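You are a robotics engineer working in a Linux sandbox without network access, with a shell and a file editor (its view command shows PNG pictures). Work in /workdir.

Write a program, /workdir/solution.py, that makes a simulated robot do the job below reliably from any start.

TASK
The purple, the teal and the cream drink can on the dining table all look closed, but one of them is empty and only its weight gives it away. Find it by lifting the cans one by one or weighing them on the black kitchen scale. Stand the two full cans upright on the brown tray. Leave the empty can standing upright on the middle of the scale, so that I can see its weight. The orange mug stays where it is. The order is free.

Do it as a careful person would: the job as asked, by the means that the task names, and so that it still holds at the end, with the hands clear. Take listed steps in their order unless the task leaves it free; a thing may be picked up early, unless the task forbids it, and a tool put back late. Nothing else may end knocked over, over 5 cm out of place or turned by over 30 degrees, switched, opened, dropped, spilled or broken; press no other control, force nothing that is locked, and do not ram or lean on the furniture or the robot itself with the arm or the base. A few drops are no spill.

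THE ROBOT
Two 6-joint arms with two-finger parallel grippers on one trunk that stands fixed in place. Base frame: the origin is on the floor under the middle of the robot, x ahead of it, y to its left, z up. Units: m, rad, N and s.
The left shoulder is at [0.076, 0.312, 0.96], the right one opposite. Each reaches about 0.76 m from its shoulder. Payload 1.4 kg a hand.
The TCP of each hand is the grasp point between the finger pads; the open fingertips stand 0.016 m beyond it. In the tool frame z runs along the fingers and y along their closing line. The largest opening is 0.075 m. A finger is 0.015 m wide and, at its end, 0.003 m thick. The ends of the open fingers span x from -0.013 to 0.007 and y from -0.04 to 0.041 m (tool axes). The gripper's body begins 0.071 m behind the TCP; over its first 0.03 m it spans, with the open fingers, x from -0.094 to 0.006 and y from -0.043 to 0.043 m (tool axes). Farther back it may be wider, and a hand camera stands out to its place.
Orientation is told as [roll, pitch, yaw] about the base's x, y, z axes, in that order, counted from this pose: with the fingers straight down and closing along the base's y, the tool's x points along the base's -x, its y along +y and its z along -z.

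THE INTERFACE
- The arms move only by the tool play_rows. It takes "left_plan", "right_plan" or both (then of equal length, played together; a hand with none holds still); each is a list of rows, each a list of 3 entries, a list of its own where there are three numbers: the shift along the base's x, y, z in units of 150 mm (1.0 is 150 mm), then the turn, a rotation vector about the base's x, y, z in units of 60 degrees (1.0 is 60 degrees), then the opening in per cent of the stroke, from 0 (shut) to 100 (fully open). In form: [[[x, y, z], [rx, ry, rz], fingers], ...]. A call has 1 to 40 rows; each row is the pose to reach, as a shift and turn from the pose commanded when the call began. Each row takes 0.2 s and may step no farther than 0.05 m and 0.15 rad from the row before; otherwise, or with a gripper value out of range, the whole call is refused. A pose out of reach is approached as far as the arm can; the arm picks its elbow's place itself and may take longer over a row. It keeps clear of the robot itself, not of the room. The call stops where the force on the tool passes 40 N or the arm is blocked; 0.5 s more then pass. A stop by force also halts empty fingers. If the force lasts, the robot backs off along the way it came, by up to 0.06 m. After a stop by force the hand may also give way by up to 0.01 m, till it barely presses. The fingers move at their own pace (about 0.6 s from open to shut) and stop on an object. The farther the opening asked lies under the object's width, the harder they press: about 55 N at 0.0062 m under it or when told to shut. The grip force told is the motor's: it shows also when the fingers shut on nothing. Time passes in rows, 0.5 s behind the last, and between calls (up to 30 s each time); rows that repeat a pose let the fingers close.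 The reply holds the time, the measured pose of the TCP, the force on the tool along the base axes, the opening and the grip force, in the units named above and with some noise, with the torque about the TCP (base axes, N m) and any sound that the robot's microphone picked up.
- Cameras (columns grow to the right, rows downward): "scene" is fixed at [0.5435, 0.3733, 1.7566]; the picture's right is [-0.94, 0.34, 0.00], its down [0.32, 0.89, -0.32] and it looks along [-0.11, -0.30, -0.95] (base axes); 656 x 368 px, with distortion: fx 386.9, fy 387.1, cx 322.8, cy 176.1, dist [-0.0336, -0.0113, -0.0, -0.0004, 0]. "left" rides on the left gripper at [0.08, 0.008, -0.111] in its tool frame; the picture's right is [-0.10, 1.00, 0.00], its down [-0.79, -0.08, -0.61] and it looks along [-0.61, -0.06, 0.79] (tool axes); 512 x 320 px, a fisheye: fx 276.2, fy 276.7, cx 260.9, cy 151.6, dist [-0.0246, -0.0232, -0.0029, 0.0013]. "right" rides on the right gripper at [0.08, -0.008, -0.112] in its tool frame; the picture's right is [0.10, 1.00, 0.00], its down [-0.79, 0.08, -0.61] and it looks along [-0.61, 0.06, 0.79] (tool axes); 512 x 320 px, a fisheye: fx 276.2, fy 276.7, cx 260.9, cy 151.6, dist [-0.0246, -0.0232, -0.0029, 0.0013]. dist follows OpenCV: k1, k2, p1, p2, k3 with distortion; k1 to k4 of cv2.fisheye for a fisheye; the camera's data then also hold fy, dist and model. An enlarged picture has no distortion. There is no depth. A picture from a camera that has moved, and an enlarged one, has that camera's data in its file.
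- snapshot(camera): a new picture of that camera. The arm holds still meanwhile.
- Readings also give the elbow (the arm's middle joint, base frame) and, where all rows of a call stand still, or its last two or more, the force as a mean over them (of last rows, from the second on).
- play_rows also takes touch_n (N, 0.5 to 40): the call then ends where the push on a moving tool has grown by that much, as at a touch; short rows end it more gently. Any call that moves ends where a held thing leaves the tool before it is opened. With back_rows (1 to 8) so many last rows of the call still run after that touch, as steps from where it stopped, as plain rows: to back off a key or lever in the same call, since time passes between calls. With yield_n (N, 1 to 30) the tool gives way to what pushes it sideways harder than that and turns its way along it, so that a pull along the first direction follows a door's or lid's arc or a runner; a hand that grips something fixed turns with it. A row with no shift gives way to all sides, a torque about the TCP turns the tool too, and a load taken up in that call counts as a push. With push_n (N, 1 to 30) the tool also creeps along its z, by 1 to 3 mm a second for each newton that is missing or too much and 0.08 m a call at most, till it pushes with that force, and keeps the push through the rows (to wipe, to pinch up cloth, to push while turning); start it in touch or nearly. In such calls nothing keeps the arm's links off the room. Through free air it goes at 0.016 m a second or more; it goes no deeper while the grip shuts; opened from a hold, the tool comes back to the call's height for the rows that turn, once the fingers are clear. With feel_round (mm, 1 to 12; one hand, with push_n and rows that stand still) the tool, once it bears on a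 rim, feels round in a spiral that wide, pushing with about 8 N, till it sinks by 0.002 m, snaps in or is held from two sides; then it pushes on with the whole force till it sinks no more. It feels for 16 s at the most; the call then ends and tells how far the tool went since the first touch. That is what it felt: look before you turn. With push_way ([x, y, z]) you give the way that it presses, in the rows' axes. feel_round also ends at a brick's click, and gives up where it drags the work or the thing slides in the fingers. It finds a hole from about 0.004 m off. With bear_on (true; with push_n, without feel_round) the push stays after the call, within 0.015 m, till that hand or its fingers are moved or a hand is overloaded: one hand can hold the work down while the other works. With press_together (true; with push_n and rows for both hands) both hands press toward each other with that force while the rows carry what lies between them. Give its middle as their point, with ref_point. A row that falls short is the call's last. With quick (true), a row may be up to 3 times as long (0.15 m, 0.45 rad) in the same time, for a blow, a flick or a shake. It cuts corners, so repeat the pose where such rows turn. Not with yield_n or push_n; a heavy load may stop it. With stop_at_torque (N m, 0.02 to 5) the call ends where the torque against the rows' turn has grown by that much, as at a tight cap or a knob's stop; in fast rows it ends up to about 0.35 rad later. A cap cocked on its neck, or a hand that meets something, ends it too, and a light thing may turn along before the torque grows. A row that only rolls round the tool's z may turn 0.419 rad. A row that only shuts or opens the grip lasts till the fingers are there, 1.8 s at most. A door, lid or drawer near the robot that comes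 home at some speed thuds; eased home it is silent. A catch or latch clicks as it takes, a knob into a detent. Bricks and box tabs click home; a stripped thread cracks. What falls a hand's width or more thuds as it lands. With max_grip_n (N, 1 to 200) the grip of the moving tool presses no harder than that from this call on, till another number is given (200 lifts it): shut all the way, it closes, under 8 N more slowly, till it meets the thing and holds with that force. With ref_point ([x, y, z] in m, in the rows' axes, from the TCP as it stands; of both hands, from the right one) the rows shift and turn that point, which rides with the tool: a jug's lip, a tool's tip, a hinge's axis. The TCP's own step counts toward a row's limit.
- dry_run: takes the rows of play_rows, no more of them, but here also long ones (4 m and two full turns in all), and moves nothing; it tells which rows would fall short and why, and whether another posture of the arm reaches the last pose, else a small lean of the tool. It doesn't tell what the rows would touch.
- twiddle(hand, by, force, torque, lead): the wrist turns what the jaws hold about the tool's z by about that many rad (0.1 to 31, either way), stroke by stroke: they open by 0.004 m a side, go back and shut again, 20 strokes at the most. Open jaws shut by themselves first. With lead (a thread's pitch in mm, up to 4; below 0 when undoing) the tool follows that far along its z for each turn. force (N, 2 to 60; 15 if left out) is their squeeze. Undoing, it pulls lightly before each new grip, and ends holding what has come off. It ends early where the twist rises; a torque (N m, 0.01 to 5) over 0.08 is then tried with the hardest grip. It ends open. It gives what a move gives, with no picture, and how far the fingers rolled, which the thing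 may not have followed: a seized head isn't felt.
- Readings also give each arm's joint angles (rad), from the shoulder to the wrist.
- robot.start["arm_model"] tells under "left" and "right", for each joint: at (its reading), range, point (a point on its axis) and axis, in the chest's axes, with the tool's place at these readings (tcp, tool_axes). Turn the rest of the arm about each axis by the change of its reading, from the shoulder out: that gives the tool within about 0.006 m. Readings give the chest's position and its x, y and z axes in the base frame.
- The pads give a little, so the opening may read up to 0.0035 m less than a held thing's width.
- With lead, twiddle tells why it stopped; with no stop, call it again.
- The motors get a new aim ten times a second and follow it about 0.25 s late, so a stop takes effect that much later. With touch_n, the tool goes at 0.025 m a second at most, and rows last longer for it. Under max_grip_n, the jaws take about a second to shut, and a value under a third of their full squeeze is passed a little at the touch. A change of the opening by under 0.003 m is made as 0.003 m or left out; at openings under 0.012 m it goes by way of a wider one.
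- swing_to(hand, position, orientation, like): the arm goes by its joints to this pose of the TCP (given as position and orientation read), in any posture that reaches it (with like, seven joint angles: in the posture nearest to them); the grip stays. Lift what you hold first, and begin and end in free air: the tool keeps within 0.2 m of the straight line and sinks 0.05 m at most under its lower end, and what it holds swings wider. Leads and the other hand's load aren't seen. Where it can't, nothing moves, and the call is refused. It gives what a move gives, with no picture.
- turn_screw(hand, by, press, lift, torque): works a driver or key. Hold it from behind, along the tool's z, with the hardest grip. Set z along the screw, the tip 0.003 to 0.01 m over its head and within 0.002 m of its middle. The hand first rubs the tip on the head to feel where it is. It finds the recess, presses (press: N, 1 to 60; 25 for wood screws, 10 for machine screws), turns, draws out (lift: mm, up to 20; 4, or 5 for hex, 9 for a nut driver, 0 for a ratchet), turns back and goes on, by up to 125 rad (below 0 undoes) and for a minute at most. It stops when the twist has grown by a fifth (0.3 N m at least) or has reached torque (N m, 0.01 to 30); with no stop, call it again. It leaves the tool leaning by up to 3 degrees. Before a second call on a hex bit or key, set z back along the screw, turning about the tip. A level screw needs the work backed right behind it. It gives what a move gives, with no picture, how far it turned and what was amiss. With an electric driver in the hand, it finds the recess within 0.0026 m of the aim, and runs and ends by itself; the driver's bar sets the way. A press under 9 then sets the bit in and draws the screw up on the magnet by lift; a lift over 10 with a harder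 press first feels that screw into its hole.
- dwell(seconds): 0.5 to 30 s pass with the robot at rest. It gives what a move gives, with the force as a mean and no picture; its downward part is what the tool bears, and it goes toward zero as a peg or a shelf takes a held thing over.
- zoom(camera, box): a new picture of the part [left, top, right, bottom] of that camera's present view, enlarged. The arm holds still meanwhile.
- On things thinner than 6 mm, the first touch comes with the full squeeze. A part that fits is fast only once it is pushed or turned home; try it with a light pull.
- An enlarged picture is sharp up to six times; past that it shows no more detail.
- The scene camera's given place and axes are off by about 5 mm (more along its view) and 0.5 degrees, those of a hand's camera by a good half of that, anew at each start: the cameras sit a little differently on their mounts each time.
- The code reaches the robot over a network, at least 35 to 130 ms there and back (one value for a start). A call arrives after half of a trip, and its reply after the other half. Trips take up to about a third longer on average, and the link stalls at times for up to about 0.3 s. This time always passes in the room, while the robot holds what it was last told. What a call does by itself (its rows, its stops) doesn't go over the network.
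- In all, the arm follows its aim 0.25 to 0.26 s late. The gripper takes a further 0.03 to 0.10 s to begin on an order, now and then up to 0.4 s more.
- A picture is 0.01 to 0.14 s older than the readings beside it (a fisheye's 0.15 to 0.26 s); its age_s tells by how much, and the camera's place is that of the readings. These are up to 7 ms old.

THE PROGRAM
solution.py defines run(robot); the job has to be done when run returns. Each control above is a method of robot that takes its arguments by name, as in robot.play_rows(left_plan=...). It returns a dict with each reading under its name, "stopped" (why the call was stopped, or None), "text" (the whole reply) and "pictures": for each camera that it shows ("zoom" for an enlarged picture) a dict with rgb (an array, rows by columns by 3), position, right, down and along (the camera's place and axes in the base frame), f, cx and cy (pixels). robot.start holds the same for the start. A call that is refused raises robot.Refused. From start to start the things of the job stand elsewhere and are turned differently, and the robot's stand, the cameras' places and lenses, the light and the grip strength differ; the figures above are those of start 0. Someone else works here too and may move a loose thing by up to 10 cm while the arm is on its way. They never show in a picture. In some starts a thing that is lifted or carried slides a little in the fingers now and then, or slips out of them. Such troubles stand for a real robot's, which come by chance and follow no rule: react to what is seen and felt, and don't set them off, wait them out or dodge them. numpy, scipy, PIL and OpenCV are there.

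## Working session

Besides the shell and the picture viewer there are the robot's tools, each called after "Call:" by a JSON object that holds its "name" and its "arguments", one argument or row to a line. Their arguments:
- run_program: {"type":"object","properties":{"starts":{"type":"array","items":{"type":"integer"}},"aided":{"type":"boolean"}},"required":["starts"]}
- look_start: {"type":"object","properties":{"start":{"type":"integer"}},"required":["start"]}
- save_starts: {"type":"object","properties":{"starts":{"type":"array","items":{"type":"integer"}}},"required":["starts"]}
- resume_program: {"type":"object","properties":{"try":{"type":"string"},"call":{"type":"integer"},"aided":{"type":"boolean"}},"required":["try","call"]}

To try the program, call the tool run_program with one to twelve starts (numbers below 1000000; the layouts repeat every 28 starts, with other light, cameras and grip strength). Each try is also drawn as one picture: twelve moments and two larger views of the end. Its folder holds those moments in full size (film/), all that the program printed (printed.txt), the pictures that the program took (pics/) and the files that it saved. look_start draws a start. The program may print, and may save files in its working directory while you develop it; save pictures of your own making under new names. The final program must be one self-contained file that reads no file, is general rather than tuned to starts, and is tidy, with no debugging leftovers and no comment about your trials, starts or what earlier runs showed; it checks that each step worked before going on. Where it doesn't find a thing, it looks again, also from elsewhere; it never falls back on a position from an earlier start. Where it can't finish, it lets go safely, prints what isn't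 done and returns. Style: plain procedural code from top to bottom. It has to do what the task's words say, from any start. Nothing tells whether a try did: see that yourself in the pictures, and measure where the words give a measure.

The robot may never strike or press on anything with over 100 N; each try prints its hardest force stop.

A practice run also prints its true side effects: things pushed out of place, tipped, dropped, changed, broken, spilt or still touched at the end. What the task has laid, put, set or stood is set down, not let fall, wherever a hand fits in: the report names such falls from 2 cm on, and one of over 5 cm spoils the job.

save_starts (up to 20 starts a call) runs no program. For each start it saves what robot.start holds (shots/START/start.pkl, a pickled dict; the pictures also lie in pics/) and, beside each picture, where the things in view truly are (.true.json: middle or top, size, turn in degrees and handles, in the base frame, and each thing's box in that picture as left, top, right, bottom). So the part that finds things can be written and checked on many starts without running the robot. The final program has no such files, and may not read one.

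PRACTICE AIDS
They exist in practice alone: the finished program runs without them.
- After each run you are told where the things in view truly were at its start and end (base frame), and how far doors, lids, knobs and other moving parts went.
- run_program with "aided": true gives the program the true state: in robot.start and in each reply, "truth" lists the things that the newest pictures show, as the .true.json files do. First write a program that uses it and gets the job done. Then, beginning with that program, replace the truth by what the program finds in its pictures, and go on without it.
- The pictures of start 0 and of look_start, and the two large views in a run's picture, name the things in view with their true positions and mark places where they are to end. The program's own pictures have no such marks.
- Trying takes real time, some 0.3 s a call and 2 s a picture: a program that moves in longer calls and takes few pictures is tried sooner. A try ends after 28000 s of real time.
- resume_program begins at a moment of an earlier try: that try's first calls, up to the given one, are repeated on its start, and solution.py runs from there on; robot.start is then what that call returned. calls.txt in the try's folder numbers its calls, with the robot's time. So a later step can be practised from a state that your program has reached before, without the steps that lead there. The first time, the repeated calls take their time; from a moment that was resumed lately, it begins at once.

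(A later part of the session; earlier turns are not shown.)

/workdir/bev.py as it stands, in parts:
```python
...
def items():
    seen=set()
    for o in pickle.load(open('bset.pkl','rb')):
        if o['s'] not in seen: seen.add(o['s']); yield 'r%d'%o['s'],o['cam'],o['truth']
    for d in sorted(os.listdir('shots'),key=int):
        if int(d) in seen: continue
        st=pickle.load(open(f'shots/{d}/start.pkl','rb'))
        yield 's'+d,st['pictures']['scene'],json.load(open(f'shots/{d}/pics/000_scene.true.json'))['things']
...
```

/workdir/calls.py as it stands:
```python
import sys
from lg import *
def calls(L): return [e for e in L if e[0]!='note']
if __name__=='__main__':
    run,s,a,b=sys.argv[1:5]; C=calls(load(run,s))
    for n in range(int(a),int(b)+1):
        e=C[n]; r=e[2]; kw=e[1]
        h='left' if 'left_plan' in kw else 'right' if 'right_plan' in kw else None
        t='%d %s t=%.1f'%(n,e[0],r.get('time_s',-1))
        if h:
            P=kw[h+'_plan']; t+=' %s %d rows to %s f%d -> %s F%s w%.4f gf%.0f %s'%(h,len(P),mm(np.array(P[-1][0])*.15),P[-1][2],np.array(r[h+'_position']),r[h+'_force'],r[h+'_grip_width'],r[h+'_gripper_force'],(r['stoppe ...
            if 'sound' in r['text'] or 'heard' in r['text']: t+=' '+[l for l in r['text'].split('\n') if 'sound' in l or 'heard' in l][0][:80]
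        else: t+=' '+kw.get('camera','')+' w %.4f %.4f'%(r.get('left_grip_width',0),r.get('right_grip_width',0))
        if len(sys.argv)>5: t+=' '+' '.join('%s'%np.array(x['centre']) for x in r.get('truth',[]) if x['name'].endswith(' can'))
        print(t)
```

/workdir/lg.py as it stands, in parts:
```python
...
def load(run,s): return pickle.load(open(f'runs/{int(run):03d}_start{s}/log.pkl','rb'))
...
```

```bash
cd /workdir && python calls.py 25 236 108 130 t; echo; python lg.py 25 236 route,spot,slide,carried,setback | tail -30
```

```text
108 play_rows t=154.7 left 4 rows to    6  -11  -14 f100 -> [ 0.334 -0.034  0.879] F[-2.5, 4.2, 1.8] w0.0749 gf0  [0.651 0.205 0.813] [ 0.356 -0.04   0.808] [ 0.587 -0.075  0.826]
109 play_rows t=156.8 left 8 rows to   16  -19  -25 f100 -> [ 0.349 -0.054  0.853] F[-3.7, 4.0, 0.3] w0.0749 gf0  [0.651 0.205 0.813] [ 0.356 -0.04   0.808] [ 0.587 -0.075  0.826]
110 play_rows t=158.8 left 4 rows to    0    0    0 f0 -> [ 0.349 -0.055  0.854] F[-1.6, 2.1, 0.9] w0.0659 gf6  [0.651 0.205 0.813] [ 0.356 -0.04   0.808] [ 0.587 -0.075  0.826]
111 play_rows t=160.2 left 4 rows to    0    0    0 f0 -> [ 0.349 -0.056  0.854] F[-1.9, 3.1, 1.0] w0.0659 gf12  [0.651 0.205 0.813] [ 0.356 -0.04   0.808] [ 0.587 -0.075  0.826]
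112 snapshot t=-1.0 left w 0.0000 0.0000 [0.651 0.205 0.813] [ 0.356 -0.04   0.808] [ 0.587 -0.075  0.826]
113 play_rows t=162.0 left 5 rows to    5   -6   40 f0 -> [ 0.344 -0.049  0.865] F[3.7, -1.6, -5.3] w0.0659 gf12  [0.651 0.205 0.813] [ 0.35  -0.032  0.817] [ 0.587 -0.075  0.826]
114 play_rows t=163.5 left 5 rows to    3   -6   28 f0 -> [ 0.349 -0.056  0.89 ] F[-0.7, 0.5, -7.0] w0.0659 gf12  [0.651 0.205 0.813] [ 0.356 -0.041  0.842] [ 0.587 -0.075  0.826]
115 play_rows t=164.9 left 4 rows to    0    0    0 f0 -> [ 0.349 -0.056  0.891] F[1.7, -0.9, -6.3] w0.0655 gf23  [0.651 0.205 0.813] [ 0.356 -0.042  0.843] [ 0.587 -0.075  0.826]
116 snapshot t=-1.0 scene w 0.0000 0.0000 [0.651 0.205 0.813] [ 0.356 -0.042  0.843] [ 0.587 -0.075  0.826]
117 play_rows t=166.7 left 1 rows to    0    0    3 f0 -> [ 0.348 -0.055  0.892] F[-3.2, 3.5, -6.9] w0.0655 gf24  [0.651 0.205 0.813] [ 0.355 -0.041  0.844] [ 0.587 -0.075  0.826]
118 snapshot t=-1.0 left w 0.0000 0.0000 [0.651 0.205 0.813] [ 0.355 -0.041  0.844] [ 0.587 -0.075  0.826]
119 play_rows t=169.5 left 10 rows to   70   90   -2 f0 -> [0.416 0.028 0.896] F[2.2, -0.9, -5.0] w0.0655 gf23  [0.651 0.205 0.813] [0.42  0.038 0.85 ] [ 0.587 -0.075  0.826]
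120 snapshot t=-1.0 left w 0.0000 0.0000 [0.651 0.205 0.813] [0.42  0.038 0.85 ] [ 0.587 -0.075  0.826]
121 play_rows t=171.1 left 10 rows to   68   76   -4 f0 -> [0.452 0.053 0.912] F[-0.7, 0.3, -1.3] w0.0499 gf0 stopped in row 4 (left hand): the held t [0.651 0.205 0.813] [ 0.47  -0.06   0.792] [ 0.586 -0.075  0.826]
122 play_rows t=172.7 left 4 rows to    0    0    0 f79 -> [0.452 0.053 0.911] F[-0.8, -0.1, -0.6] w0.0597 gf0  heard: thud [0.651 0.205 0.813] [ 0.412 -0.427  0.038] [ 0.586 -0.075  0.826]
123 play_rows t=174.5 left 6 rows to   -1    1   61 f79 -> [0.45  0.055 0.964] F[-0.4, 0.5, -4.7] w0.0597 gf0  [0.651 0.205 0.813] [ 0.412 -0.427  0.038] [ 0.586 -0.075  0.826]
124 play_rows t=176.0 left 4 rows to    0    0    0 f100 -> [0.45  0.055 0.965] F[1.2, -0.2, -2.3] w0.0749 gf0  [0.651 0.205 0.813] [ 0.412 -0.427  0.038] [ 0.586 -0.075  0.826]
125 play_rows t=177.6 left 5 rows to  -18   10    9 f100 -> [0.437 0.062 0.982] F[3.8, -1.8, 1.0] w0.0749 gf0  [0.651 0.205 0.813] [ 0.412 -0.427  0.038] [ 0.586 -0.075  0.826]
126 play_rows t=178.8 left 3 rows to  -23   13   21 f100 -> [0.414 0.076 1.004] F[5.7, -4.0, 1.5] w0.0749 gf0  [0.651 0.205 0.813] [ 0.412 -0.427  0.038] [ 0.586 -0.075  0.826]
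127 play_rows t=180.6 left 6 rows to -118   71   36 f100 -> [0.293 0.149 1.035] F[3.0, -0.7, -1.4] w0.0749 gf0  [0.651 0.205 0.813] [ 0.412 -0.427  0.038] [ 0.586 -0.075  0.826]
128 play_rows t=184.8 left 18 rows to  -77  407   -5 f100 -> [0.214 0.554 1.033] F[-1.6, -4.3, -3.1] w0.0749 gf0  [0.651 0.205 0.813] [ 0.412 -0.427  0.038] [ 0.586 -0.075  0.826]
129 snapshot t=-1.0 scene w 0.0000 0.0000 [0.651 0.205 0.813] [ 0.412 -0.427  0.038] [ 0.586 -0.075  0.826]
130 zoom t=-1.0 scene w 0.0000 0.0000 [0.651 0.205 0.813] [ 0.412 -0.427  0.038] [ 0.586 -0.075  0.826]
```

```bash
cd /workdir && python calls.py 25 239 18 36 t; echo; python lg.py 25 239 route,spot,slide,carried,setback | head -20; ls runs/025_start239
```

```text
18 play_rows t=31.5 left 5 rows to   17   -3  -12 f100 -> [0.411 0.26  0.861] F[-2.9, 1.2, 0.4] w0.0751 gf0  [0.434 0.252 0.808] [ 0.427 -0.092  0.808] [0.445 0.109 0.808]
19 play_rows t=33.4 left 7 rows to   29   -5  -19 f100 -> [0.441 0.255 0.843] F[-3.1, 0.8, 1.3] w0.0751 gf0  [0.434 0.252 0.808] [ 0.427 -0.092  0.808] [0.445 0.109 0.808]
20 play_rows t=35.4 left 4 rows to    0    0    0 f0 -> [0.442 0.253 0.844] F[-2.7, 0.8, 0.8] w0.0653 gf7  [0.435 0.254 0.808] [ 0.427 -0.092  0.808] [0.445 0.109 0.808]
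21 play_rows t=36.8 left 4 rows to    0    0    0 f0 -> [0.442 0.253 0.844] F[-3.6, 0.3, 2.9] w0.0653 gf11  [0.435 0.254 0.808] [ 0.427 -0.092  0.808] [0.445 0.109 0.808]
22 snapshot t=-1.0 left w 0.0000 0.0000 [0.435 0.254 0.808] [ 0.427 -0.092  0.808] [0.445 0.109 0.808]
23 play_rows t=38.4 left 5 rows to    8   -1   38 f0 -> [0.434 0.255 0.855] F[-0.9, -0.4, -6.7] w0.0653 gf11  [0.427 0.254 0.819] [ 0.427 -0.092  0.808] [0.445 0.109 0.808]
24 play_rows t=40.0 left 5 rows to    6   -2   26 f0 -> [0.441 0.253 0.879] F[1.1, -0.1, -6.3] w0.0653 gf12  [0.434 0.253 0.842] [ 0.427 -0.092  0.808] [0.445 0.109 0.808]
25 play_rows t=41.3 left 4 rows to    0    0    0 f0 -> [0.441 0.253 0.879] F[0.0, 0.0, -5.8] w0.0652 gf23  [0.434 0.253 0.842] [ 0.427 -0.092  0.808] [0.445 0.109 0.808]
26 snapshot t=-1.0 scene w 0.0000 0.0000 [0.434 0.253 0.842] [ 0.427 -0.092  0.808] [0.445 0.109 0.808]
27 play_rows t=43.1 left 1 rows to   -1    0    7 f0 -> [0.441 0.253 0.886] F[-0.3, -1.0, -6.1] w0.0652 gf23  [0.434 0.254 0.849] [ 0.427 -0.092  0.808] [0.445 0.109 0.808]
28 snapshot t=-1.0 left w 0.0000 0.0000 [0.434 0.254 0.849] [ 0.427 -0.092  0.808] [0.445 0.109 0.808]
29 play_rows t=45.5 left 15 rows to  146  -55   -1 f0 -> [0.52  0.227 0.913] F[0.5, -0.7, 0.6] w0.0454 gf0 stopped in row 7 (left hand): the held t [0.574 0.229 0.795] [ 0.427 -0.092  0.808] [0.445 0.109 0.808]
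30 play_rows t=47.0 left 4 rows to    0    0    0 f73 -> [0.52  0.227 0.913] F[0.0, -0.3, -1.0] w0.0556 gf0  [0.574 0.229 0.795] [ 0.427 -0.092  0.808] [0.445 0.109 0.808]
31 play_rows t=48.6 left 5 rows to   -0    0   49 f73 -> [0.518 0.227 0.954] F[0.6, 0.5, -2.1] w0.0556 gf0  [0.574 0.229 0.795] [ 0.427 -0.092  0.808] [0.445 0.109 0.808]
32 play_rows t=50.1 left 4 rows to    0    0    0 f100 -> [0.519 0.227 0.955] F[0.3, 0.6, -2.6] w0.0747 gf0  [0.574 0.229 0.795] [ 0.427 -0.092  0.808] [0.445 0.109 0.808]
33 play_rows t=51.7 left 5 rows to  -20    3    9 f100 -> [0.504 0.229 0.97 ] F[4.3, -0.1, -0.5] w0.0747 gf0  [0.574 0.229 0.795] [ 0.427 -0.092  0.808] [0.445 0.109 0.808]
34 play_rows t=52.9 left 3 rows to  -25    4   23 f100 -> [0.479 0.234 0.994] F[3.8, -0.2, 0.6] w0.0747 gf0  [0.574 0.229 0.795] [ 0.427 -0.092  0.808] [0.445 0.109 0.808]
35 play_rows t=55.0 left 8 rows to -122   25   36 f100 -> [0.353 0.258 1.028] F[-0.9, -0.6, -0.2] w0.0747 gf0  [0.574 0.229 0.795] [ 0.427 -0.092  0.808] [0.445 0.109 0.808]
36 play_rows t=58.6 left 15 rows to -124  295    2 f100 -> [0.229 0.55  1.031] F[-0.7, -3.0, -3.3] w0.0747 gf0  [0.574 0.229 0.795] [ 0.427 -0.092  0.808] [0.445 0.109 0.808]

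calls.txt
film
film.png
log.pkl
pics
printed.txt
solution.py
```

```bash
cd /workdir && cat runs/025_start236/printed.txt | head -30; sed -n 1,60p lg.py; ls runs/025_start236/film runs/025_start236/pics | head -80
```

```text
Setback: the can slipped out of the fingers
Setback: only 2 of the cans were found standing
Setback: only 2 of the cans were found standing
Setback: only 2 of the cans were found standing
Setback: only 2 of the cans were found standing
Setback: only 2 of the cans were found standing
Not done: 1 of the full cans not seen standing on the tray.
import pickle,sys,glob,numpy as np
np.set_printoptions(precision=3,suppress=True,linewidth=200)
def load(run,s): return pickle.load(open(f'runs/{int(run):03d}_start{s}/log.pkl','rb'))
def mm(v): return ' '.join('%4.0f'%(1e3*x) for x in v)
def mo(v): return mm(v[:3])+' /'+' '.join('%5.1f'%np.degrees(x) for x in v[3:6])
def show(L,skip=(),only=None):
    n=0
    for e in L:
        if e[0]!='note':
            n+=e[0]!='start'
            if e[0]=='play_rows' and e[2]['stopped'] and 'stop' not in skip and (only is None or 'stop' in only): print(n,'STOP',e[2]['stopped'][:150])
            continue
        k,*a=e[1]
        if k in skip or (only and k not in only): continue
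        if k=='boxes': t=' '.join('%.2f %s %.0f'%(b.score,b.centre[:2],np.degrees(b.yaw)) for b in a)
        elif k=='box': t='%.2f %s %.0f stays %.2f'%(a[0].score,a[0].centre[:2],np.degrees(a[0].yaw),a[1])
        elif k=='confirm': t='None' if a[0] is None else '%s %.0f'%(a[0].centre[:2],np.degrees(a[0].yaw))
        elif k=='can': t='%.2f %.2f %s'%tuple(a)
        elif k=='sight': t='%s %.2f %s'%(a[0],a[1],mo(a[2]))
        elif k=='sighted': t='%s %.2f full %s  resid %s'%(a[0],a[1],mo(a[2]),mm(a[4]))
        elif k=='held': t='%s %.2f %s  d %s'%(a[0],a[1],mo(a[2]),mm(a[3]))
        elif k=='heft': r=a[1];h=a[0]; t='%s W %.2f F%s w %.4f at %s'%(h,a[3],r[h+'_force'],r[h+'_grip_width'],mm(a[2]))
        elif k=='touch': t='%s  %s'%(np.round(a[1],1),mm(a[2]))
        elif k in('at grip','carried','released'): t=mm(a[1])
        elif k=='inhand': continue
        elif k=='route': t='room %.3f'%a[1]
        elif k=='reading': t=str(a[2:])
        elif k=='plans': t=' | '.join('%s %s t%.0f y%.0f m%.0f'%(p[0],p[1],np.degrees(p[2]),np.degrees(p[3]),p[4]*1e3) for p in a[0])
        else: t=' '.join(str(np.round(x,3)) if isinstance(x,(float,list,np.ndarray)) else str(x) for x in a)
        print(n,k,t)
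if __name__=='__main__':
    a=sys.argv; show(load(a[1],a[2]),[x[1:] for x in a[3:] if x[0]=='-'],[x for x in a[3:] if x[0]!='-'] or None)
runs/025_start236/film:
00_0s.png
01_28s.png
02_48s.png
03_75s.png
04_107s.png
05_145s.png
06_174s.png
07_233s.png
08_316s.png
09_401s.png
10_445s.png
11_506s.png

runs/025_start236/pics:
000_left.json
000_left.png
000_right.json
000_right.png
000_scene.json
000_scene.png
007_scene.json
007_scene.png
008_zoom.json
008_zoom.png
009_zoom.json
009_zoom.png
010_zoom.json
010_zoom.png
011_zoom.json
011_zoom.png
012_zoom.json
012_zoom.png
019_left.json
019_left.png
022_left.json
022_left.png
028_left.json
028_left.png
033_scene.json
033_scene.png
035_left.json
035_left.png
037_left.json
037_left.png
040_left.json
040_left.png
042_scene.json
042_scene.png
043_left.json
043_left.png
063_scene.json
063_scene.png
064_zoom.json
064_zoom.png
065_zoom.json
065_zoom.png
066_zoom.json
066_zoom.png
073_left.json
073_left.png
075_left.json
075_left.png
081_left.json
081_left.png
085_scene.json
085_scene.png
087_left.json
087_left.png
089_left.json
089_left.png
092_left.json
092_left.png
094_scene.json
094_scene.png
095_left.json
095_left.png
116_scene.json
116_scene.png
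117_zoom.json
```

View /workdir/runs/025_start236/film.png

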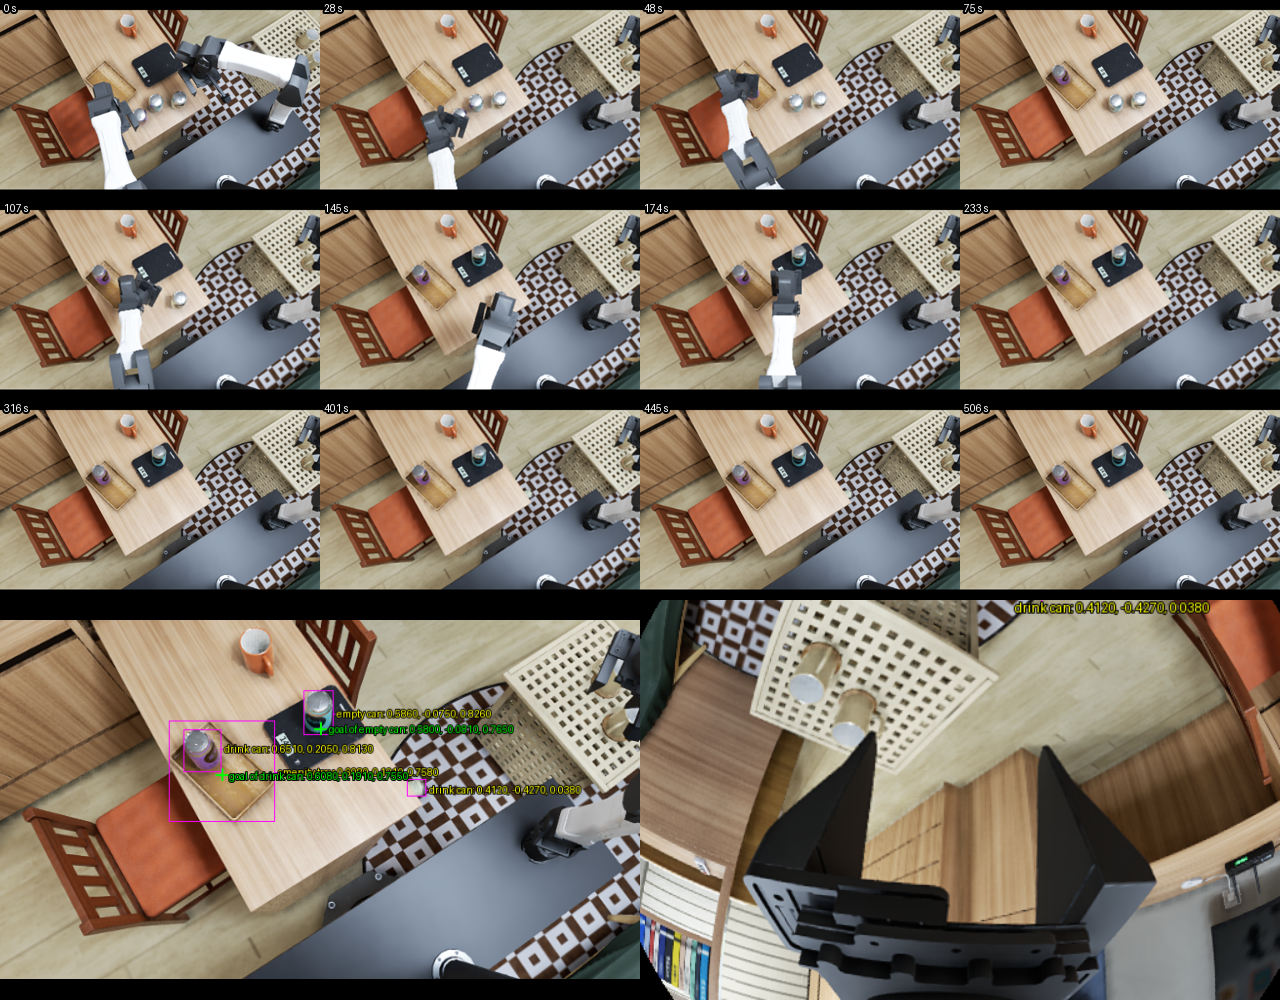

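```bash
cd /workdir && cat slips.py; cat ge.py; python lg.py 25 236 confirm route spot slide carried setback | tail -32; python lg.py 25 239 confirm route spot slide carried setback | head -14
```

```text
import sys,glob
from calls import *
from main import *
for d in sorted(sum([glob.glob(f'runs/{int(r):03d}_*') for r in sys.argv[1:]],[])):
    C=calls(load(d[5:8],d.split('start')[1])); t0=None; lost=False
    for n,e in enumerate(C):
        if e[0]!='play_rows': continue
        h='left' if 'left_plan' in e[1] else 'right'; r=e[2]; p=np.array(r[h+'_position'])
        if 'max_grip_n' in e[1] and e[1][h+'_plan'][0][2]==0: t0,p0,w,lost=r['time_s'],p,r[h+'_grip_width'],False
        if r['stopped'] and 'left the tool' in r['stopped'] and not lost:
            lost=True
            g=lambda x:min([np.array(t['centre']) for t in x[2].get('truth',[]) if t['name'].endswith(' can')] or [0*p],key=lambda c:apart(c,p))
            print(d[5:],n,'t+%.1f d %.3f w%.4f'%(r['time_s']-t0,apart(p,p0),w),p,g(e),g(C[n+1]),g(C[min(n+5,len(C)-1)]))
from calls import *
import re
N={}
for run in sys.argv[1:]:
  for d in sorted(glob.glob('runs/%03d_*/log.pkl'%int(run))):
    s=int(re.findall(r'start(\d+)',d)[0]); C=calls(pickle.load(open(d,'rb'))); lim=0; last=None; t0=0
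    for n,e in enumerate(C):
        if e[0]!='play_rows': continue
        h='left' if 'left_plan' in e[1] else 'right'; r=e[2]
        if e[1][h+'_plan'][-1][2]!=0: last=None; continue
        w,f=1e3*r[h+'_grip_width'],r[h+'_gripper_force']
        T=[x for x in r.get('truth',[]) if x['name'].endswith(' can')]
        x=min(T,key=lambda x:np.linalg.norm(np.array(x['centre'])-np.array(r[h+'_position']))) if T else dict(name='?',centre=[0,0,0])
        dz=1e3*(r[h+'_position'][2]-x['centre'][2])
        if 'max_grip_n' in e[1]:
            lim=e[1]['max_grip_n']
            if last is None: t0=r['time_s']
        elif last and last[1]>2:
            N[lim,x['name'][:5]]=N.get((lim,x['name'][:5]),0)+1
            if abs(f-last[1])>3.5: print(run,s,n,x['name'][:5],'lim',lim,'t+%.1f'%(r['time_s']-t0),'w %.1f->%.1f f %.1f->%.1f dz %.0f->%.0f'%(last[0],w,last[1],f,last[2],dz),(r['stopped'] or '')[:40])
        last=(w,f,dz)
print(N)
29 carried    1    1    0
30 slide 0.0 0.8837582
31 carried   -1    2    1
32 slide 0.004 0.7181135
33 carried    1    3    1
35 slide -0.001 0.58429444
37 carried    1    0   -0
60 carried   -1    0   -0
69 spot [ 0.592 -0.087  0.765] 0.032 [0.013]
69 route room 0.039
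70 carried    1   -1    0
71 slide 0.0 0.8690153
72 carried   -1    1   -0
73 slide 0.0 0.8863678
74 carried    0    0    2
75 slide 0.0 0.5973372
76 carried    3   -2    2
78 slide 0.001 0.57013154
80 carried    0   -0    2
106 carried    0   -0    1
116 spot [0.57  0.171 0.755] 0.032 [3.121]
116 route room 0.041
117 carried   -1    1   -2
118 slide 0.001 0.7022949
119 carried    2    1    1
120 slide 0.0 0.8932751
121 setback the can slipped out of the fingers
178 setback only 2 of the cans were found standing
228 setback only 2 of the cans were found standing
278 setback only 2 of the cans were found standing
327 setback only 2 of the cans were found standing
377 setback only 2 of the cans were found standing
6 confirm [ 0.575 -0.074] 90
7 confirm [0.653 0.172] 178
16 carried   -0    1    1
26 spot [0.703 0.171 0.755] 0.032 [3.213]
26 route room 0.038
27 carried    1    1    0
28 slide 0.001 0.8028037
29 setback the can slipped out of the fingers
82 setback only 2 of the cans were found standing
127 setback only 2 of the cans were found standing
173 setback only 2 of the cans were found standing
219 setback only 2 of the cans were found standing
264 setback only 2 of the cans were found standing
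```

```bash
cd /workdir && cat calls.py | head -30; python slips.py $(seq 8 25) 2>&1 | tail -60
```

```text
import sys
from lg import *
def calls(L): return [e for e in L if e[0]!='note']
if __name__=='__main__':
    run,s,a,b=sys.argv[1:5]; C=calls(load(run,s))
    for n in range(int(a),int(b)+1):
        e=C[n]; r=e[2]; kw=e[1]
        h='left' if 'left_plan' in kw else 'right' if 'right_plan' in kw else None
        t='%d %s t=%.1f'%(n,e[0],r.get('time_s',-1))
        if h:
            P=kw[h+'_plan']; t+=' %s %d rows to %s f%d -> %s F%s w%.4f gf%.0f %s'%(h,len(P),mm(np.array(P[-1][0])*.15),P[-1][2],np.array(r[h+'_position']),r[h+'_force'],r[h+'_grip_width'],r[h+'_gripper_force'],(r['stopped'] or '')[:40])
            if 'sound' in r['text'] or 'heard' in r['text']: t+=' '+[l for l in r['text'].split('\n') if 'sound' in l or 'heard' in l][0][:80]
        else: t+=' '+kw.get('camera','')+' w %.4f %.4f'%(r.get('left_grip_width',0),r.get('right_grip_width',0))
        if len(sys.argv)>5: t+=' '+' '.join('%s'%np.array(x['centre']) for x in r.get('truth',[]) if x['name'].endswith(' can'))
        print(t)
008_start8 110 t+5.9 d 0.009 w0.0653 [ 0.353 -0.228  0.917] [ 0.353 -0.207  0.808] [ 0.353 -0.207  0.808] [ 0.353 -0.207  0.808]
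008_start8 139 t+8.2 d 0.074 w0.0650 [ 0.382 -0.155  0.915] [ 0.365 -0.175  0.808] [ 0.365 -0.175  0.808] [ 0.246 -0.272  0.038]
009_start3 108 t+10.5 d 0.133 w0.0652 [0.541 0.006 0.902] [ 0.511 -0.028  0.808] [ 0.511 -0.028  0.808] [ 0.511 -0.028  0.808]
009_start3 137 t+9.8 d 0.032 w0.0655 [ 0.537 -0.003  0.893] [ 0.513 -0.007  0.808] [ 0.513 -0.007  0.808] [ 0.513 -0.007  0.808]
010_start36 29 t+3.8 d 0.012 w0.0658 [0.348 0.139 0.885] [0.331 0.152 0.808] [0.331 0.152 0.808] [0.331 0.152 0.808]
014_start64 130 t+4.2 d 0.015 w0.0654 [ 0.352 -0.233  0.919] [ 0.346 -0.206  0.808] [ 0.346 -0.206  0.808] [ 0.346 -0.206  0.808]
014_start92 111 t+4.1 d 0.013 w0.0648 [ 0.354 -0.235  0.916] [ 0.346 -0.206  0.808] [ 0.346 -0.206  0.808] [ 0.346 -0.206  0.808]
022_start202 24 t+4.8 d 0.014 w0.0650 [0.514 0.112 0.912] [0.496 0.121 0.808] [0.496 0.121 0.808] [0.496 0.121 0.808]
022_start205 29 t+5.3 d 0.090 w0.0653 [0.428 0.152 0.885] [0.367 0.162 0.808] [0.367 0.162 0.808] [0.367 0.162 0.808]
022_start205 187 t+4.3 d 0.019 w0.0656 [ 0.458 -0.062  0.894] [ 0.437 -0.055  0.808] [ 0.437 -0.055  0.808] [ 0.437 -0.055  0.808]
023_start220 29 t+4.4 d 0.117 w0.0658 [0.42  0.168 0.895] [0.366 0.18  0.808] [0.366 0.18  0.808] [0.366 0.18  0.808]
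024_start207 138 t+7.1 d 0.220 w0.0648 [0.457 0.019 0.905] [0.418 0.016 0.808] [0.418 0.016 0.808] [0.418 0.016 0.808]
024_start207 171 t+5.8 d 0.124 w0.0653 [0.533 0.065 0.911] [0.504 0.052 0.808] [0.504 0.052 0.808] [0.504 0.052 0.808]
025_start232 136 t+4.8 d 0.039 w0.0640 [ 0.382 -0.201  0.924] [ 0.362 -0.198  0.808] [ 0.362 -0.198  0.808] [ 0.362 -0.198  0.808]
025_start232 167 t+4.7 d 0.018 w0.0651 [ 0.37  -0.195  0.905] [ 0.377 -0.181  0.808] [ 0.377 -0.181  0.808] [ 0.377 -0.181  0.808]
025_start236 121 t+6.2 d 0.150 w0.0655 [0.452 0.053 0.912] [ 0.47  -0.06   0.792] [ 0.586 -0.075  0.826] [ 0.586 -0.075  0.826]
025_start239 29 t+4.2 d 0.083 w0.0652 [0.52  0.227 0.913] [0.574 0.229 0.795] [0.574 0.229 0.795] [0.574 0.229 0.795]
```

```bash
cd /workdir && cat > s1.py <<'E'
from calls import *
from main import *
for s,n in ((236,121),(239,29)):
    L=load(25,s); C=calls(L)
    print(s); 
    for t in C[0][2]['truth'] if 'truth' in C[0][2] else C[0][1]['truth']: print({k:v for k,v in t.items() if k in('name','centre','size','turn','top')})
    print(np.array([r[0] for r in C[n][1]['left_plan']])*150)
    print(C[n][2]['text'])
    print([ {k:v for k,v in t.items()} for t in C[n][2]['truth'] if 'can' in t['name']])
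E
python s1.py
```

```text
236
{'name': 'drink can', 'centre': [0.383, 0.151, 0.808], 'size': [0.066, 0.066, 0.122]}
{'name': 'amenity tray', 'centre': [0.608, 0.191, 0.758], 'size': [0.24, 0.14, 0.022]}
{'name': 'drink can', 'centre': [0.356, -0.04, 0.808], 'size': [0.066, 0.066, 0.122]}
{'name': 'empty can', 'centre': [0.4, 0.057, 0.808], 'size': [0.066, 0.066, 0.122]}
{'name': 'kitchen scale pan', 'top': [0.58, -0.081, 0.765], 'size': [0.146, 0.14]}
{'name': 'kitchen scale tare button', 'centre': [0.525, 0.023, 0.766]}
{'name': 'kitchen scale', 'centre': [0.58, -0.063, 0.756], 'size': [0.17, 0.22, 0.018]}
[[ 5.853  8.271 -1.524]
 [13.251 17.121 -3.165]
 [21.976 24.797 -3.726]
 [28.973 33.688 -3.427]
 [35.505 42.877 -3.669]
 [41.937 52.144 -3.995]
 [48.419 59.483 -4.568]
 [55.052 65.145 -4.411]
 [61.667 70.805 -4.245]
 [68.275 76.465 -4.075]]
time_s: 171.1
left_position: [0.4523, 0.0535, 0.9121]
left_orientation: [-0.038, -0.926, -0.464]
left_force: [-0.7, 0.3, -1.3]
left_wrist_torque: [0.08, 0.07, -0.08]
left_grip_width: 0.0499
left_gripper_force: 0.0
left_joint angles: [0.571, 0.227, 0.0, 2.107, -0.119, 1.618, 0.065]
left_elbow: [0.1271, 0.2569, 1.217]
right_position: [0.2306, -0.5389, 1.027]
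right_orientation: [-0.006, -0.358, -0.949]
right_force: [-1.2, 0.1, -0.7]
right_wrist_torque: [-0.01, -0.01, 0.01]
right_grip_width: 0.0749
right_gripper_force: 0.1
right_joint angles: [-0.948, -0.068, 0.0, 1.702, 1.148, 1.576, 0.0]
right_elbow: [0.0611, -0.3021, 1.2231]
left joints allow a turn about the tool's z of: [2.094, -1.92]
chest position: [-0.0, -0.0, 0.9599]
chest axes: [[1.0, 0.0, 0.0], [0.0, 1.0, 0.0], [0.0, 0.0, 1.0]]
stopped in row 4 (left hand): the held thing left the tool; the commanded pose is now the measured one
[{'name': 'drink can', 'centre': [0.651, 0.205, 0.813], 'size': [0.066, 0.066, 0.122], 'yaw': -55.0, 'tilt': 0, 'foot_top_z': [0.752, 0.874]}, {'name': 'drink can', 'centre': [0.47, -0.06, 0.792], 'size': [0.066, 0.066, 0.122], 'yaw': 50.0, 'tilt': 74, 'foot_top_z': [0.731, 0.853]}, {'name': 'empty can', 'centre': [0.586, -0.075, 0.826], 'size': [0.066, 0.066, 0.122], 'yaw': -136.0, 'tilt': 0, 'foot_top_z': [0.765, 0.887]}]
239
{'name': 'drink can', 'centre': [0.434, 0.252, 0.808], 'size': [0.066, 0.066, 0.122]}
{'name': 'amenity tray', 'centre': [0.656, 0.182, 0.758], 'size': [0.24, 0.14, 0.022]}
{'name': 'drink can', 'centre': [0.427, -0.092, 0.808], 'size': [0.066, 0.066, 0.122]}
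{'name': 'empty can', 'centre': [0.445, 0.109, 0.808], 'size': [0.066, 0.066, 0.122]}
{'name': 'kitchen scale pan', 'top': [0.58, -0.081, 0.765], 'size': [0.146, 0.14]}
{'name': 'kitchen scale tare button', 'centre': [0.525, 0.023, 0.766]}
{'name': 'kitchen scale', 'centre': [0.58, -0.063, 0.756], 'size': [0.17, 0.22, 0.018]}
[[  8.237  -3.791  -6.56 ]
 [ 17.885  -7.717  -6.115]
 [ 27.529 -11.634  -5.652]
 [ 37.39  -15.306  -5.322]
 [ 47.248 -18.972  -4.974]
 [ 57.102 -22.633  -4.61 ]
 [ 66.949 -26.285  -4.227]
 [ 76.793 -29.932  -3.83 ]
 [ 86.632 -33.575  -3.417]
 [ 96.465 -37.21   -2.989]
 [106.292 -40.84   -2.547]
 [116.115 -44.468  -2.092]
 [125.929 -48.088  -1.622]
 [135.738 -51.704  -1.14 ]
 [145.54  -55.317  -0.646]]
time_s: 45.5
left_position: [0.5202, 0.2268, 0.9127]
left_orientation: [0.208, -1.056, -0.389]
left_force: [0.5, -0.7, 0.6]
left_wrist_torque: [0.02, 0.11, -0.01]
left_grip_width: 0.0454
left_gripper_force: 0.2
left_joint angles: [0.175, 0.209, 0.0, 2.246, -0.382, 1.592, -0.105]
left_elbow: [0.1339, 0.287, 1.2181]
right_position: [0.2296, -0.5395, 1.0268]
right_orientation: [-0.017, -0.359, -0.949]
right_force: [-0.5, 1.9, -0.8]
right_wrist_torque: [0.0, -0.04, 0.01]
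right_grip_width: 0.0751
right_gripper_force: 0.1
right_joint angles: [-0.944, -0.068, 0.0, 1.705, 1.147, 1.59, 0.003]
right_elbow: [0.0611, -0.3011, 1.223]
left joints allow a turn about the tool's z of: [1.92, -2.094]
chest position: [-0.0002, 0.0002, 0.9599]
chest axes: [[1.0, 0.0, 0.0], [0.0, 1.0, 0.0], [0.0, 0.0, 1.0]]
stopped in row 7 (left hand): the held thing left the tool; the commanded pose is now the measured one
[{'name': 'drink can', 'centre': [0.574, 0.229, 0.795], 'size': [0.066, 0.066, 0.122], 'yaw': -110.0, 'tilt': 104, 'foot_top_z': [0.739, 0.851]}, {'name': 'drink can', 'centre': [0.427, -0.092, 0.808], 'size': [0.066, 0.066, 0.122], 'yaw': -53.0, 'tilt': 0, 'foot_top_z': [0.747, 0.869]}, {'name': 'empty can', 'centre': [0.445, 0.109, 0.808], 'size': [0.066, 0.066, 0.122], 'yaw': -12.0, 'tilt': 0, 'foot_top_z': [0.747, 0.869]}]
```

```bash
cd /workdir && python ge.py $(seq 8 25) 2>&1 | cut -c1-120; python calls.py 25 232 33 42 t
```

```text
8 3 77 empty lim 20 t+5.5 w 63.7->63.7 f 16.1->21.1 dz 32->32 
8 8 110 drink lim 20 t+5.9 w 65.0->52.1 f 16.0->0.1 dz 46->109 stopped in row 1 (left hand): the held t
8 8 139 drink lim 20 t+8.2 w 65.0->38.4 f 16.8->0.1 dz 43->107 stopped in row 6 (left hand): the held t
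9 3 108 drink lim 20 t+10.5 w 65.2->35.6 f 16.7->0.1 dz 24->94 stopped in row 5 (left hand): the held t
9 3 137 drink lim 20 t+9.8 w 65.5->47.5 f 16.2->0.1 dz 23->85 stopped in row 5 (left hand): the held t
10 31 40 drink lim 20 t+5.1 w 65.5->65.9 f 16.5->0.0 dz 17->65 
10 36 29 drink lim 20 t+3.8 w 65.8->44.9 f 16.9->0.1 dz 30->77 stopped in row 3 (left hand): the held t
14 64 130 drink lim 20 t+4.2 w 65.4->44.4 f 16.6->0.1 dz 45->111 stopped in row 6 (left hand): the held t
14 92 111 drink lim 20 t+4.1 w 64.8->51.1 f 17.1->0.1 dz 39->108 stopped in row 6 (left hand): the held t
20 1037 24 drink lim 20 t+3.1 w 65.5->66.1 f 15.9->0.0 dz 37->86 
21 202 110 drink lim 20 t+1.7 w 65.0->65.7 f 17.9->0.1 dz 40->56 
22 202 24 drink lim 7 t+4.8 w 65.0->37.3 f 10.3->0.2 dz 40->104 stopped in row 5 (left hand): the held t
22 202 50 drink lim 20 t+6.6 w 65.0->62.0 f 16.8->0.0 dz 38->94 
22 205 29 drink lim 20 t+9.8 w 65.3->29.5 f 18.7->0.0 dz 20->77 stopped in row 7 (left hand): the held t
22 205 187 drink lim 7 t+4.3 w 65.6->49.3 f 5.1->0.1 dz 18->86 stopped in row 6 (left hand): the held t
22 207 132 drink lim 7 t+1.6 w 65.1->65.6 f 5.8->0.1 dz 38->63 
23 215 71 empty lim 7 t+4.4 w 64.3->64.9 f 7.4->0.1 dz 28->28 
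23 220 29 drink lim 25 t+8.7 w 65.8->50.4 f 22.7->0.0 dz 30->87 stopped in row 8 (left hand): the held t
23 220 72 drink lim 25 t+6.5 w 65.0->65.6 f 22.9->0.0 dz 40->87 
23 220 135 empty lim 7 t+2.4 w 63.7->62.6 f 9.9->19.8 dz 30->31 
23 220 136 empty lim 7 t+3.4 w 62.6->62.6 f 19.8->5.6 dz 31->30 
24 207 138 drink lim 25 t+13.1 w 64.8->40.7 f 23.6->0.1 dz 37->97 stopped in row 4 (left hand): the held t
24 207 171 drink lim 25 t+11.6 w 65.3->36.0 f 24.1->0.0 dz 37->103 stopped in row 7 (left hand): the held t
24 225 88 empty lim 13 t+4.3 w 64.5->64.3 f 8.0->15.6 dz 24->25 
25 232 37 drink lim 13 t+3.2 w 65.1->66.3 f 10.4->0.2 dz 27->51 
25 232 136 drink lim 25 t+11.7 w 64.0->26.9 f 21.6->0.0 dz 47->116 stopped in row 5 (left hand): the held t
25 232 167 drink lim 25 t+11.2 w 65.1->49.1 f 21.3->0.1 dz 38->97 stopped in row 10 (left hand): the held 
25 236 121 drink lim 25 t+12.3 w 65.5->49.9 f 23.1->0.0 dz 46->120 stopped in row 4 (left hand): the held t
25 238 137 drink lim 25 t+10.6 w 65.5->65.0 f 26.9->23.1 dz 44->43 
25 239 29 drink lim 25 t+10.1 w 65.2->45.4 f 22.7->0.2 dz 37->118 stopped in row 7 (left hand): the held t
{(20, 'drink'): 2158, (20, 'empty'): 1081, (7, 'drink'): 77, (7, 'empty'): 251, (25, 'drink'): 961, (13, 'drink'): 97, (
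33 play_rows t=50.5 left 8 rows to   13  -14  -29 f100 -> [0.335 0.149 0.836] F[-2.5, 1.6, 0.9] w0.0749 gf0  [0.337 0.153 0.808] [ 0.352 -0.206  0.808] [ 0.407 -0.071  0.808]
34 play_rows t=52.6 left 4 rows to    0    0    0 f0 -> [0.336 0.149 0.835] F[-2.1, 1.2, 1.2] w0.0651 gf6  [0.337 0.153 0.808] [ 0.352 -0.206  0.808] [ 0.407 -0.071  0.808]
35 play_rows t=54.0 left 4 rows to    0    0    0 f0 -> [0.336 0.149 0.835] F[-1.1, 1.6, 0.3] w0.0651 gf10  [0.337 0.153 0.808] [ 0.352 -0.206  0.808] [ 0.407 -0.071  0.808]
36 snapshot t=-1.0 left w 0.0000 0.0000 [0.337 0.153 0.808] [ 0.352 -0.206  0.808] [ 0.407 -0.071  0.808]
37 play_rows t=55.8 left 5 rows to    9   -5   35 f0 -> [0.338 0.147 0.86 ] F[-0.5, 0.6, -3.6] w0.0663 gf0  [0.334 0.154 0.809] [ 0.352 -0.206  0.808] [ 0.407 -0.071  0.808]
38 dwell t=57.9  w 0.0651 0.0749 [0.334 0.154 0.809] [ 0.352 -0.206  0.808] [ 0.407 -0.071  0.808]
39 play_rows t=58.9 left 2 rows to   -2    4   11 f0 -> [0.331 0.151 0.866] F[2.3, -1.4, -6.8] w0.0651 gf11  [0.326 0.158 0.814] [ 0.352 -0.206  0.808] [ 0.407 -0.071  0.808]
40 play_rows t=60.3 left 4 rows to    0    0    0 f0 -> [0.332 0.152 0.867] F[2.4, 0.3, -5.4] w0.0651 gf22  [0.327 0.157 0.816] [ 0.352 -0.206  0.808] [ 0.407 -0.071  0.808]
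41 snapshot t=-1.0 scene w 0.0000 0.0000 [0.327 0.157 0.816] [ 0.352 -0.206  0.808] [ 0.407 -0.071  0.808]
42 play_rows t=62.3 left 1 rows to   -1    1   10 f0 -> [0.33  0.152 0.876] F[2.2, -0.1, -6.2] w0.0651 gf22  [0.327 0.159 0.824] [ 0.352 -0.206  0.808] [ 0.407 -0.071  0.808]
```

```bash
cd /workdir && mkdir -p exp && cat > exp/slip1.py <<'E'
import numpy as np
def can(r):
    p=np.array(r['left_position'])
    t=min([t for t in r['truth'] if t['name'].endswith(' can')],key=lambda t:np.linalg.norm(t['centre']-p))
    return 't%.1f'%r['time_s'],r['left_position'],r['left_grip_width'],r['left_gripper_force'],t['centre'],t.get('tilt'),(r.get('stopped') or '')[:30]
def run(robot):
    print(can(robot.start))
    for k in range(16):
        r=robot.dwell(seconds=.5); print(can(r))
E
cp exp/slip1.py solution.py; cat runs/025_start236/calls.txt | sed -n 112,122p
```

```text
112 160.3 s snapshot
113 162.0 s play_rows
114 163.5 s play_rows
115 164.9 s play_rows
116 165.0 s snapshot
117 166.7 s play_rows
118 166.8 s snapshot
119 169.5 s play_rows
120 169.6 s snapshot
121 171.1 s play_rows
122 172.7 s play_rows
```

Call:
{"name": "resume_program", "arguments": {
  "try": "025_start236",
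  "call": 117,
  "aided": true
}}

```text
start 236: the program ran to its end; ended at 184 s after 16 calls; force stops 0; side effects: drink can is still touched; picture: runs/026_start236/film.png
truly, at the start (base frame, m): drink can middle [0.383, 0.151, 0.808], turned -104.0 degrees; amenity tray middle [0.608, 0.191, 0.758], turned 15.0 degrees; drink can middle [0.356, -0.04, 0.808], turned -118.0 degrees; empty can middle [0.4, 0.057, 0.808], turned -180.0 degrees; kitchen scale pan top [0.58, -0.081, 0.765], turned 180.0 degrees; kitchen scale tare button middle [0.525, 0.023, 0.766], slid to -0.0 (shut 0.0, open 0.002); kitchen scale middle [0.58, -0.063, 0.756], turned 180.0 degrees
truly, at the end (base frame, m): drink can middle [0.651, 0.205, 0.813], turned -55.0 degrees; amenity tray middle [0.608, 0.191, 0.758], turned 15.0 degrees; drink can middle [0.356, -0.043, 0.847], turned -118.0 degrees; empty can middle [0.587, -0.075, 0.826], turned -136.0 degrees; kitchen scale pan top [0.58, -0.081, 0.765], turned -180.0 degrees; kitchen scale tare button middle [0.525, 0.023, 0.766], slid to -0.0 (shut 0.0, open 0.002); kitchen scale middle [0.58, -0.063, 0.756], turned -180.0 degrees
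truly, parts that move: kitchen scale tare button slides from 0 (shut) to 2 (open) mm: -0 at the start, -0 to -0 on the way, -0 at the end
('t166.7', [0.3487, -0.0551, 0.8924], 0.0655, 22.8, [0.355, -0.041, 0.844], 2, '')
('t167.8', [0.3489, -0.0554, 0.8929], 0.0655, 23.1, [0.355, -0.041, 0.845], 2, '')
('t168.9', [0.3488, -0.0555, 0.8931], 0.0655, 22.5, [0.355, -0.041, 0.845], 2, '')
('t170.0', [0.3489, -0.0556, 0.8932], 0.0655, 23.2, [0.355, -0.041, 0.845], 2, '')
('t171.0', [0.3489, -0.0557, 0.8934], 0.0655, 22.8, [0.355, -0.041, 0.845], 2, '')
('t172.1', [0.3489, -0.0558, 0.8935], 0.0655, 23.2, [0.355, -0.041, 0.845], 2, '')
('t173.2', [0.3489, -0.0561, 0.8937], 0.0655, 23.1, [0.355, -0.042, 0.845], 2, '')
('t174.3', [0.349, -0.0561, 0.8938], 0.0655, 23.2, [0.356, -0.042, 0.845], 2, '')
('t175.4', [0.349, -0.0562, 0.894], 0.0655, 22.6, [0.356, -0.042, 0.846], 2, '')
('t176.4', [0.349, -0.0563, 0.8941], 0.0655, 23.2, [0.356, -0.042, 0.846], 2, '')
('t177.5', [0.349, -0.0564, 0.8942], 0.0655, 23.0, [0.356, -0.042, 0.846], 2, '')
('t178.6', [0.3488, -0.0563, 0.8941], 0.0655, 22.7, [0.356, -0.042, 0.846], 2, '')
('t179.7', [0.3488, -0.0563, 0.8943], 0.0655, 23.6, [0.356, -0.042, 0.846], 2, '')
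('t180.8', [0.3488, -0.0564, 0.8944], 0.0655, 23.1, [0.356, -0.042, 0.846], 2, '')
('t181.8', [0.3488, -0.0565, 0.8945], 0.0655, 22.5, [0.356, -0.042, 0.846], 2, '')
('t182.9', [0.3488, -0.0566, 0.8946], 0.0655, 23.4, [0.356, -0.042, 0.846], 2, '')
('t184.0', [0.3492, -0.0565, 0.8949], 0.0655, 23.5, [0.356, -0.043, 0.847], 2, '')
```

```bash
cd /workdir && cat > mk.py <<'E'
import sys,numpy as np
from calls import *
# mk.py RUN START CALL UNDER(mm or 0) SLOW DZ(mm) [ROT deg]
run,s,n,under,slow,dz=sys.argv[1],sys.argv[2],int(sys.argv[3]),float(sys.argv[4]),float(sys.argv[5]),float(sys.argv[6])
rot=np.radians(float(sys.argv[7])) if len(sys.argv)>7 else 0
C=calls(load(run,s)); kw=C[n][1]; h='left' if 'left_plan' in kw else 'right'
R=np.array([[0]*6]+[list(r[0])+list(r[1]) for r in kw[h+'_plan']],float)
R[:,:2]=R[:,:2]@np.array([[np.cos(rot),np.sin(rot)],[-np.sin(rot),np.cos(rot)]])
t=np.arange(1,int((len(R)-1)*slow)+1)[:40]/slow
R=np.stack([np.interp(t,np.arange(len(R)),R[:,k]) for k in range(6)],1)
open('solution.py','w').write(f'''import numpy as np
H={h!r}; R={R.round(5).tolist()}
def can(r):
    p=np.array(r[H+'_position'])
    t=min([t for t in r['truth'] if t['name'].endswith(' can')],key=lambda t:np.linalg.norm(t['centre']-p))
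    print('t%.1f'%r['time_s'],r[H+'_position'],r[H+'_grip_width'],r[H+'_gripper_force'],t['centre'],t.get('tilt'),(r.get('stopped') or '')[8:36])
def run(robot):
    r=robot.start; o=0
    if {under}: o=100*(r[H+'_grip_width']-{under}/1e3)/.075
    if {under} or {dz}:
        r=robot.play_rows(**{{H+'_plan':[[[0,0,k/4*{dz}/150],[0,0,0],o] for k in (1,2,3,4)]}}); can(r)
    r=robot.play_rows(**{{H+'_plan':[[x[:3],x[3:],o] for x in R]}}); can(r)
    can(robot.dwell(seconds=1.))
''')
E
python mk.py 25 236 121 4.5 1 0
```

```text
(no output)
```

Call:
{"name": "resume_program", "arguments": {
  "try": "025_start236",
  "call": 120,
  "aided": true
}}

```text
start 236: the program ran to its end; ended at 175 s after 3 calls; force stops 0; side effects: none; picture: runs/027_start236/film.png
truly, at the start (base frame, m): drink can middle [0.383, 0.151, 0.808], turned -104.0 degrees; amenity tray middle [0.608, 0.191, 0.758], turned 15.0 degrees; drink can middle [0.356, -0.04, 0.808], turned -118.0 degrees; empty can middle [0.4, 0.057, 0.808], turned -180.0 degrees; kitchen scale pan top [0.58, -0.081, 0.765], turned 180.0 degrees; kitchen scale tare button middle [0.525, 0.023, 0.766], slid to -0.0 (shut 0.0, open 0.002); kitchen scale middle [0.58, -0.063, 0.756], turned 180.0 degrees
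truly, at the end (base frame, m): drink can middle [0.651, 0.205, 0.813], turned -55.0 degrees; amenity tray middle [0.608, 0.191, 0.758], turned 15.0 degrees; drink can middle [0.431, 0.041, 0.808], turned -106.0 degrees; empty can middle [0.587, -0.075, 0.826], turned -136.0 degrees; kitchen scale middle [0.58, -0.063, 0.756], turned -180.0 degrees; mug middle [0.811, -0.043, 0.793], turned 180.0 degrees
truly, parts that move: kitchen scale tare button slides from 0 (shut) to 2 (open) mm: -0 at the start, -0 to -0 on the way, -0 at the end
t171.0 [0.4168, 0.0288, 0.8962] 0.0655 22.9 [0.42, 0.039, 0.85] 3 
t172.9 [0.4542, 0.0523, 0.9141] 0.0616 0.1 [0.431, 0.041, 0.808] 0 in row 4 (left hand): the he
t174.5 [0.4542, 0.0523, 0.9141] 0.0616 0.0 [0.431, 0.041, 0.808] 0
```

```bash
cd /workdir && python mk.py 25 239 29 4.5 1 0
```

```text
(no output)
```

Call:
{"name": "resume_program", "arguments": {
  "try": "025_start239",
  "call": 28,
  "aided": true
}}

```text
start 239: the program ran to its end; ended at 48 s after 3 calls; force stops 0; side effects: drink can tipped; picture: runs/028_start239/film.png
truly, at the start (base frame, m): drink can middle [0.434, 0.252, 0.808], turned -102.0 degrees; amenity tray middle [0.656, 0.182, 0.758], turned 178.0 degrees; drink can middle [0.427, -0.092, 0.808], turned -53.0 degrees; empty can middle [0.445, 0.109, 0.808], turned -12.0 degrees; kitchen scale pan top [0.58, -0.081, 0.765], turned 180.0 degrees; kitchen scale tare button middle [0.525, 0.023, 0.766], slid to -0.0 (shut 0.0, open 0.002); kitchen scale middle [0.58, -0.063, 0.756], turned 180.0 degrees
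truly, at the end (base frame, m): drink can middle [0.572, 0.23, 0.795], turned -107.0 degrees; amenity tray middle [0.656, 0.182, 0.758], turned 178.0 degrees; drink can middle [0.427, -0.092, 0.808], turned -53.0 degrees; empty can middle [0.445, 0.109, 0.808], turned -12.0 degrees; kitchen scale pan top [0.58, -0.081, 0.765], turned 180.0 degrees; kitchen scale tare button middle [0.525, 0.023, 0.766], slid to -0.0 (shut 0.0, open 0.002); kitchen scale middle [0.58, -0.063, 0.756], turned 180.0 degrees; mug middle [0.811, -0.043, 0.793], turned 180.0 degrees
truly, parts that move: kitchen scale tare button slides from 0 (shut) to 2 (open) mm: -0 at the start, -0 to -0 on the way, -0 at the end
t44.6 [0.441, 0.2534, 0.8862] 0.0652 22.3 [0.435, 0.253, 0.849] 2 
t46.9 [0.5207, 0.2269, 0.9111] 0.0614 0.0 [0.572, 0.229, 0.795] 105 in row 7 (left hand): the he
t48.5 [0.5207, 0.2269, 0.9111] 0.0614 0.0 [0.572, 0.23, 0.795] 105
```

```bash
cd /workdir && ls runs/028_start239/film; python mk.py 25 239 29 4.5 2.5 0
```

```text
00_0s.png
01_5s.png
02_5s.png
03_13s.png
04_21s.png
05_27s.png
06_27s.png
07_33s.png
08_40s.png
09_47s.png
10_47s.png
11_48s.png
```

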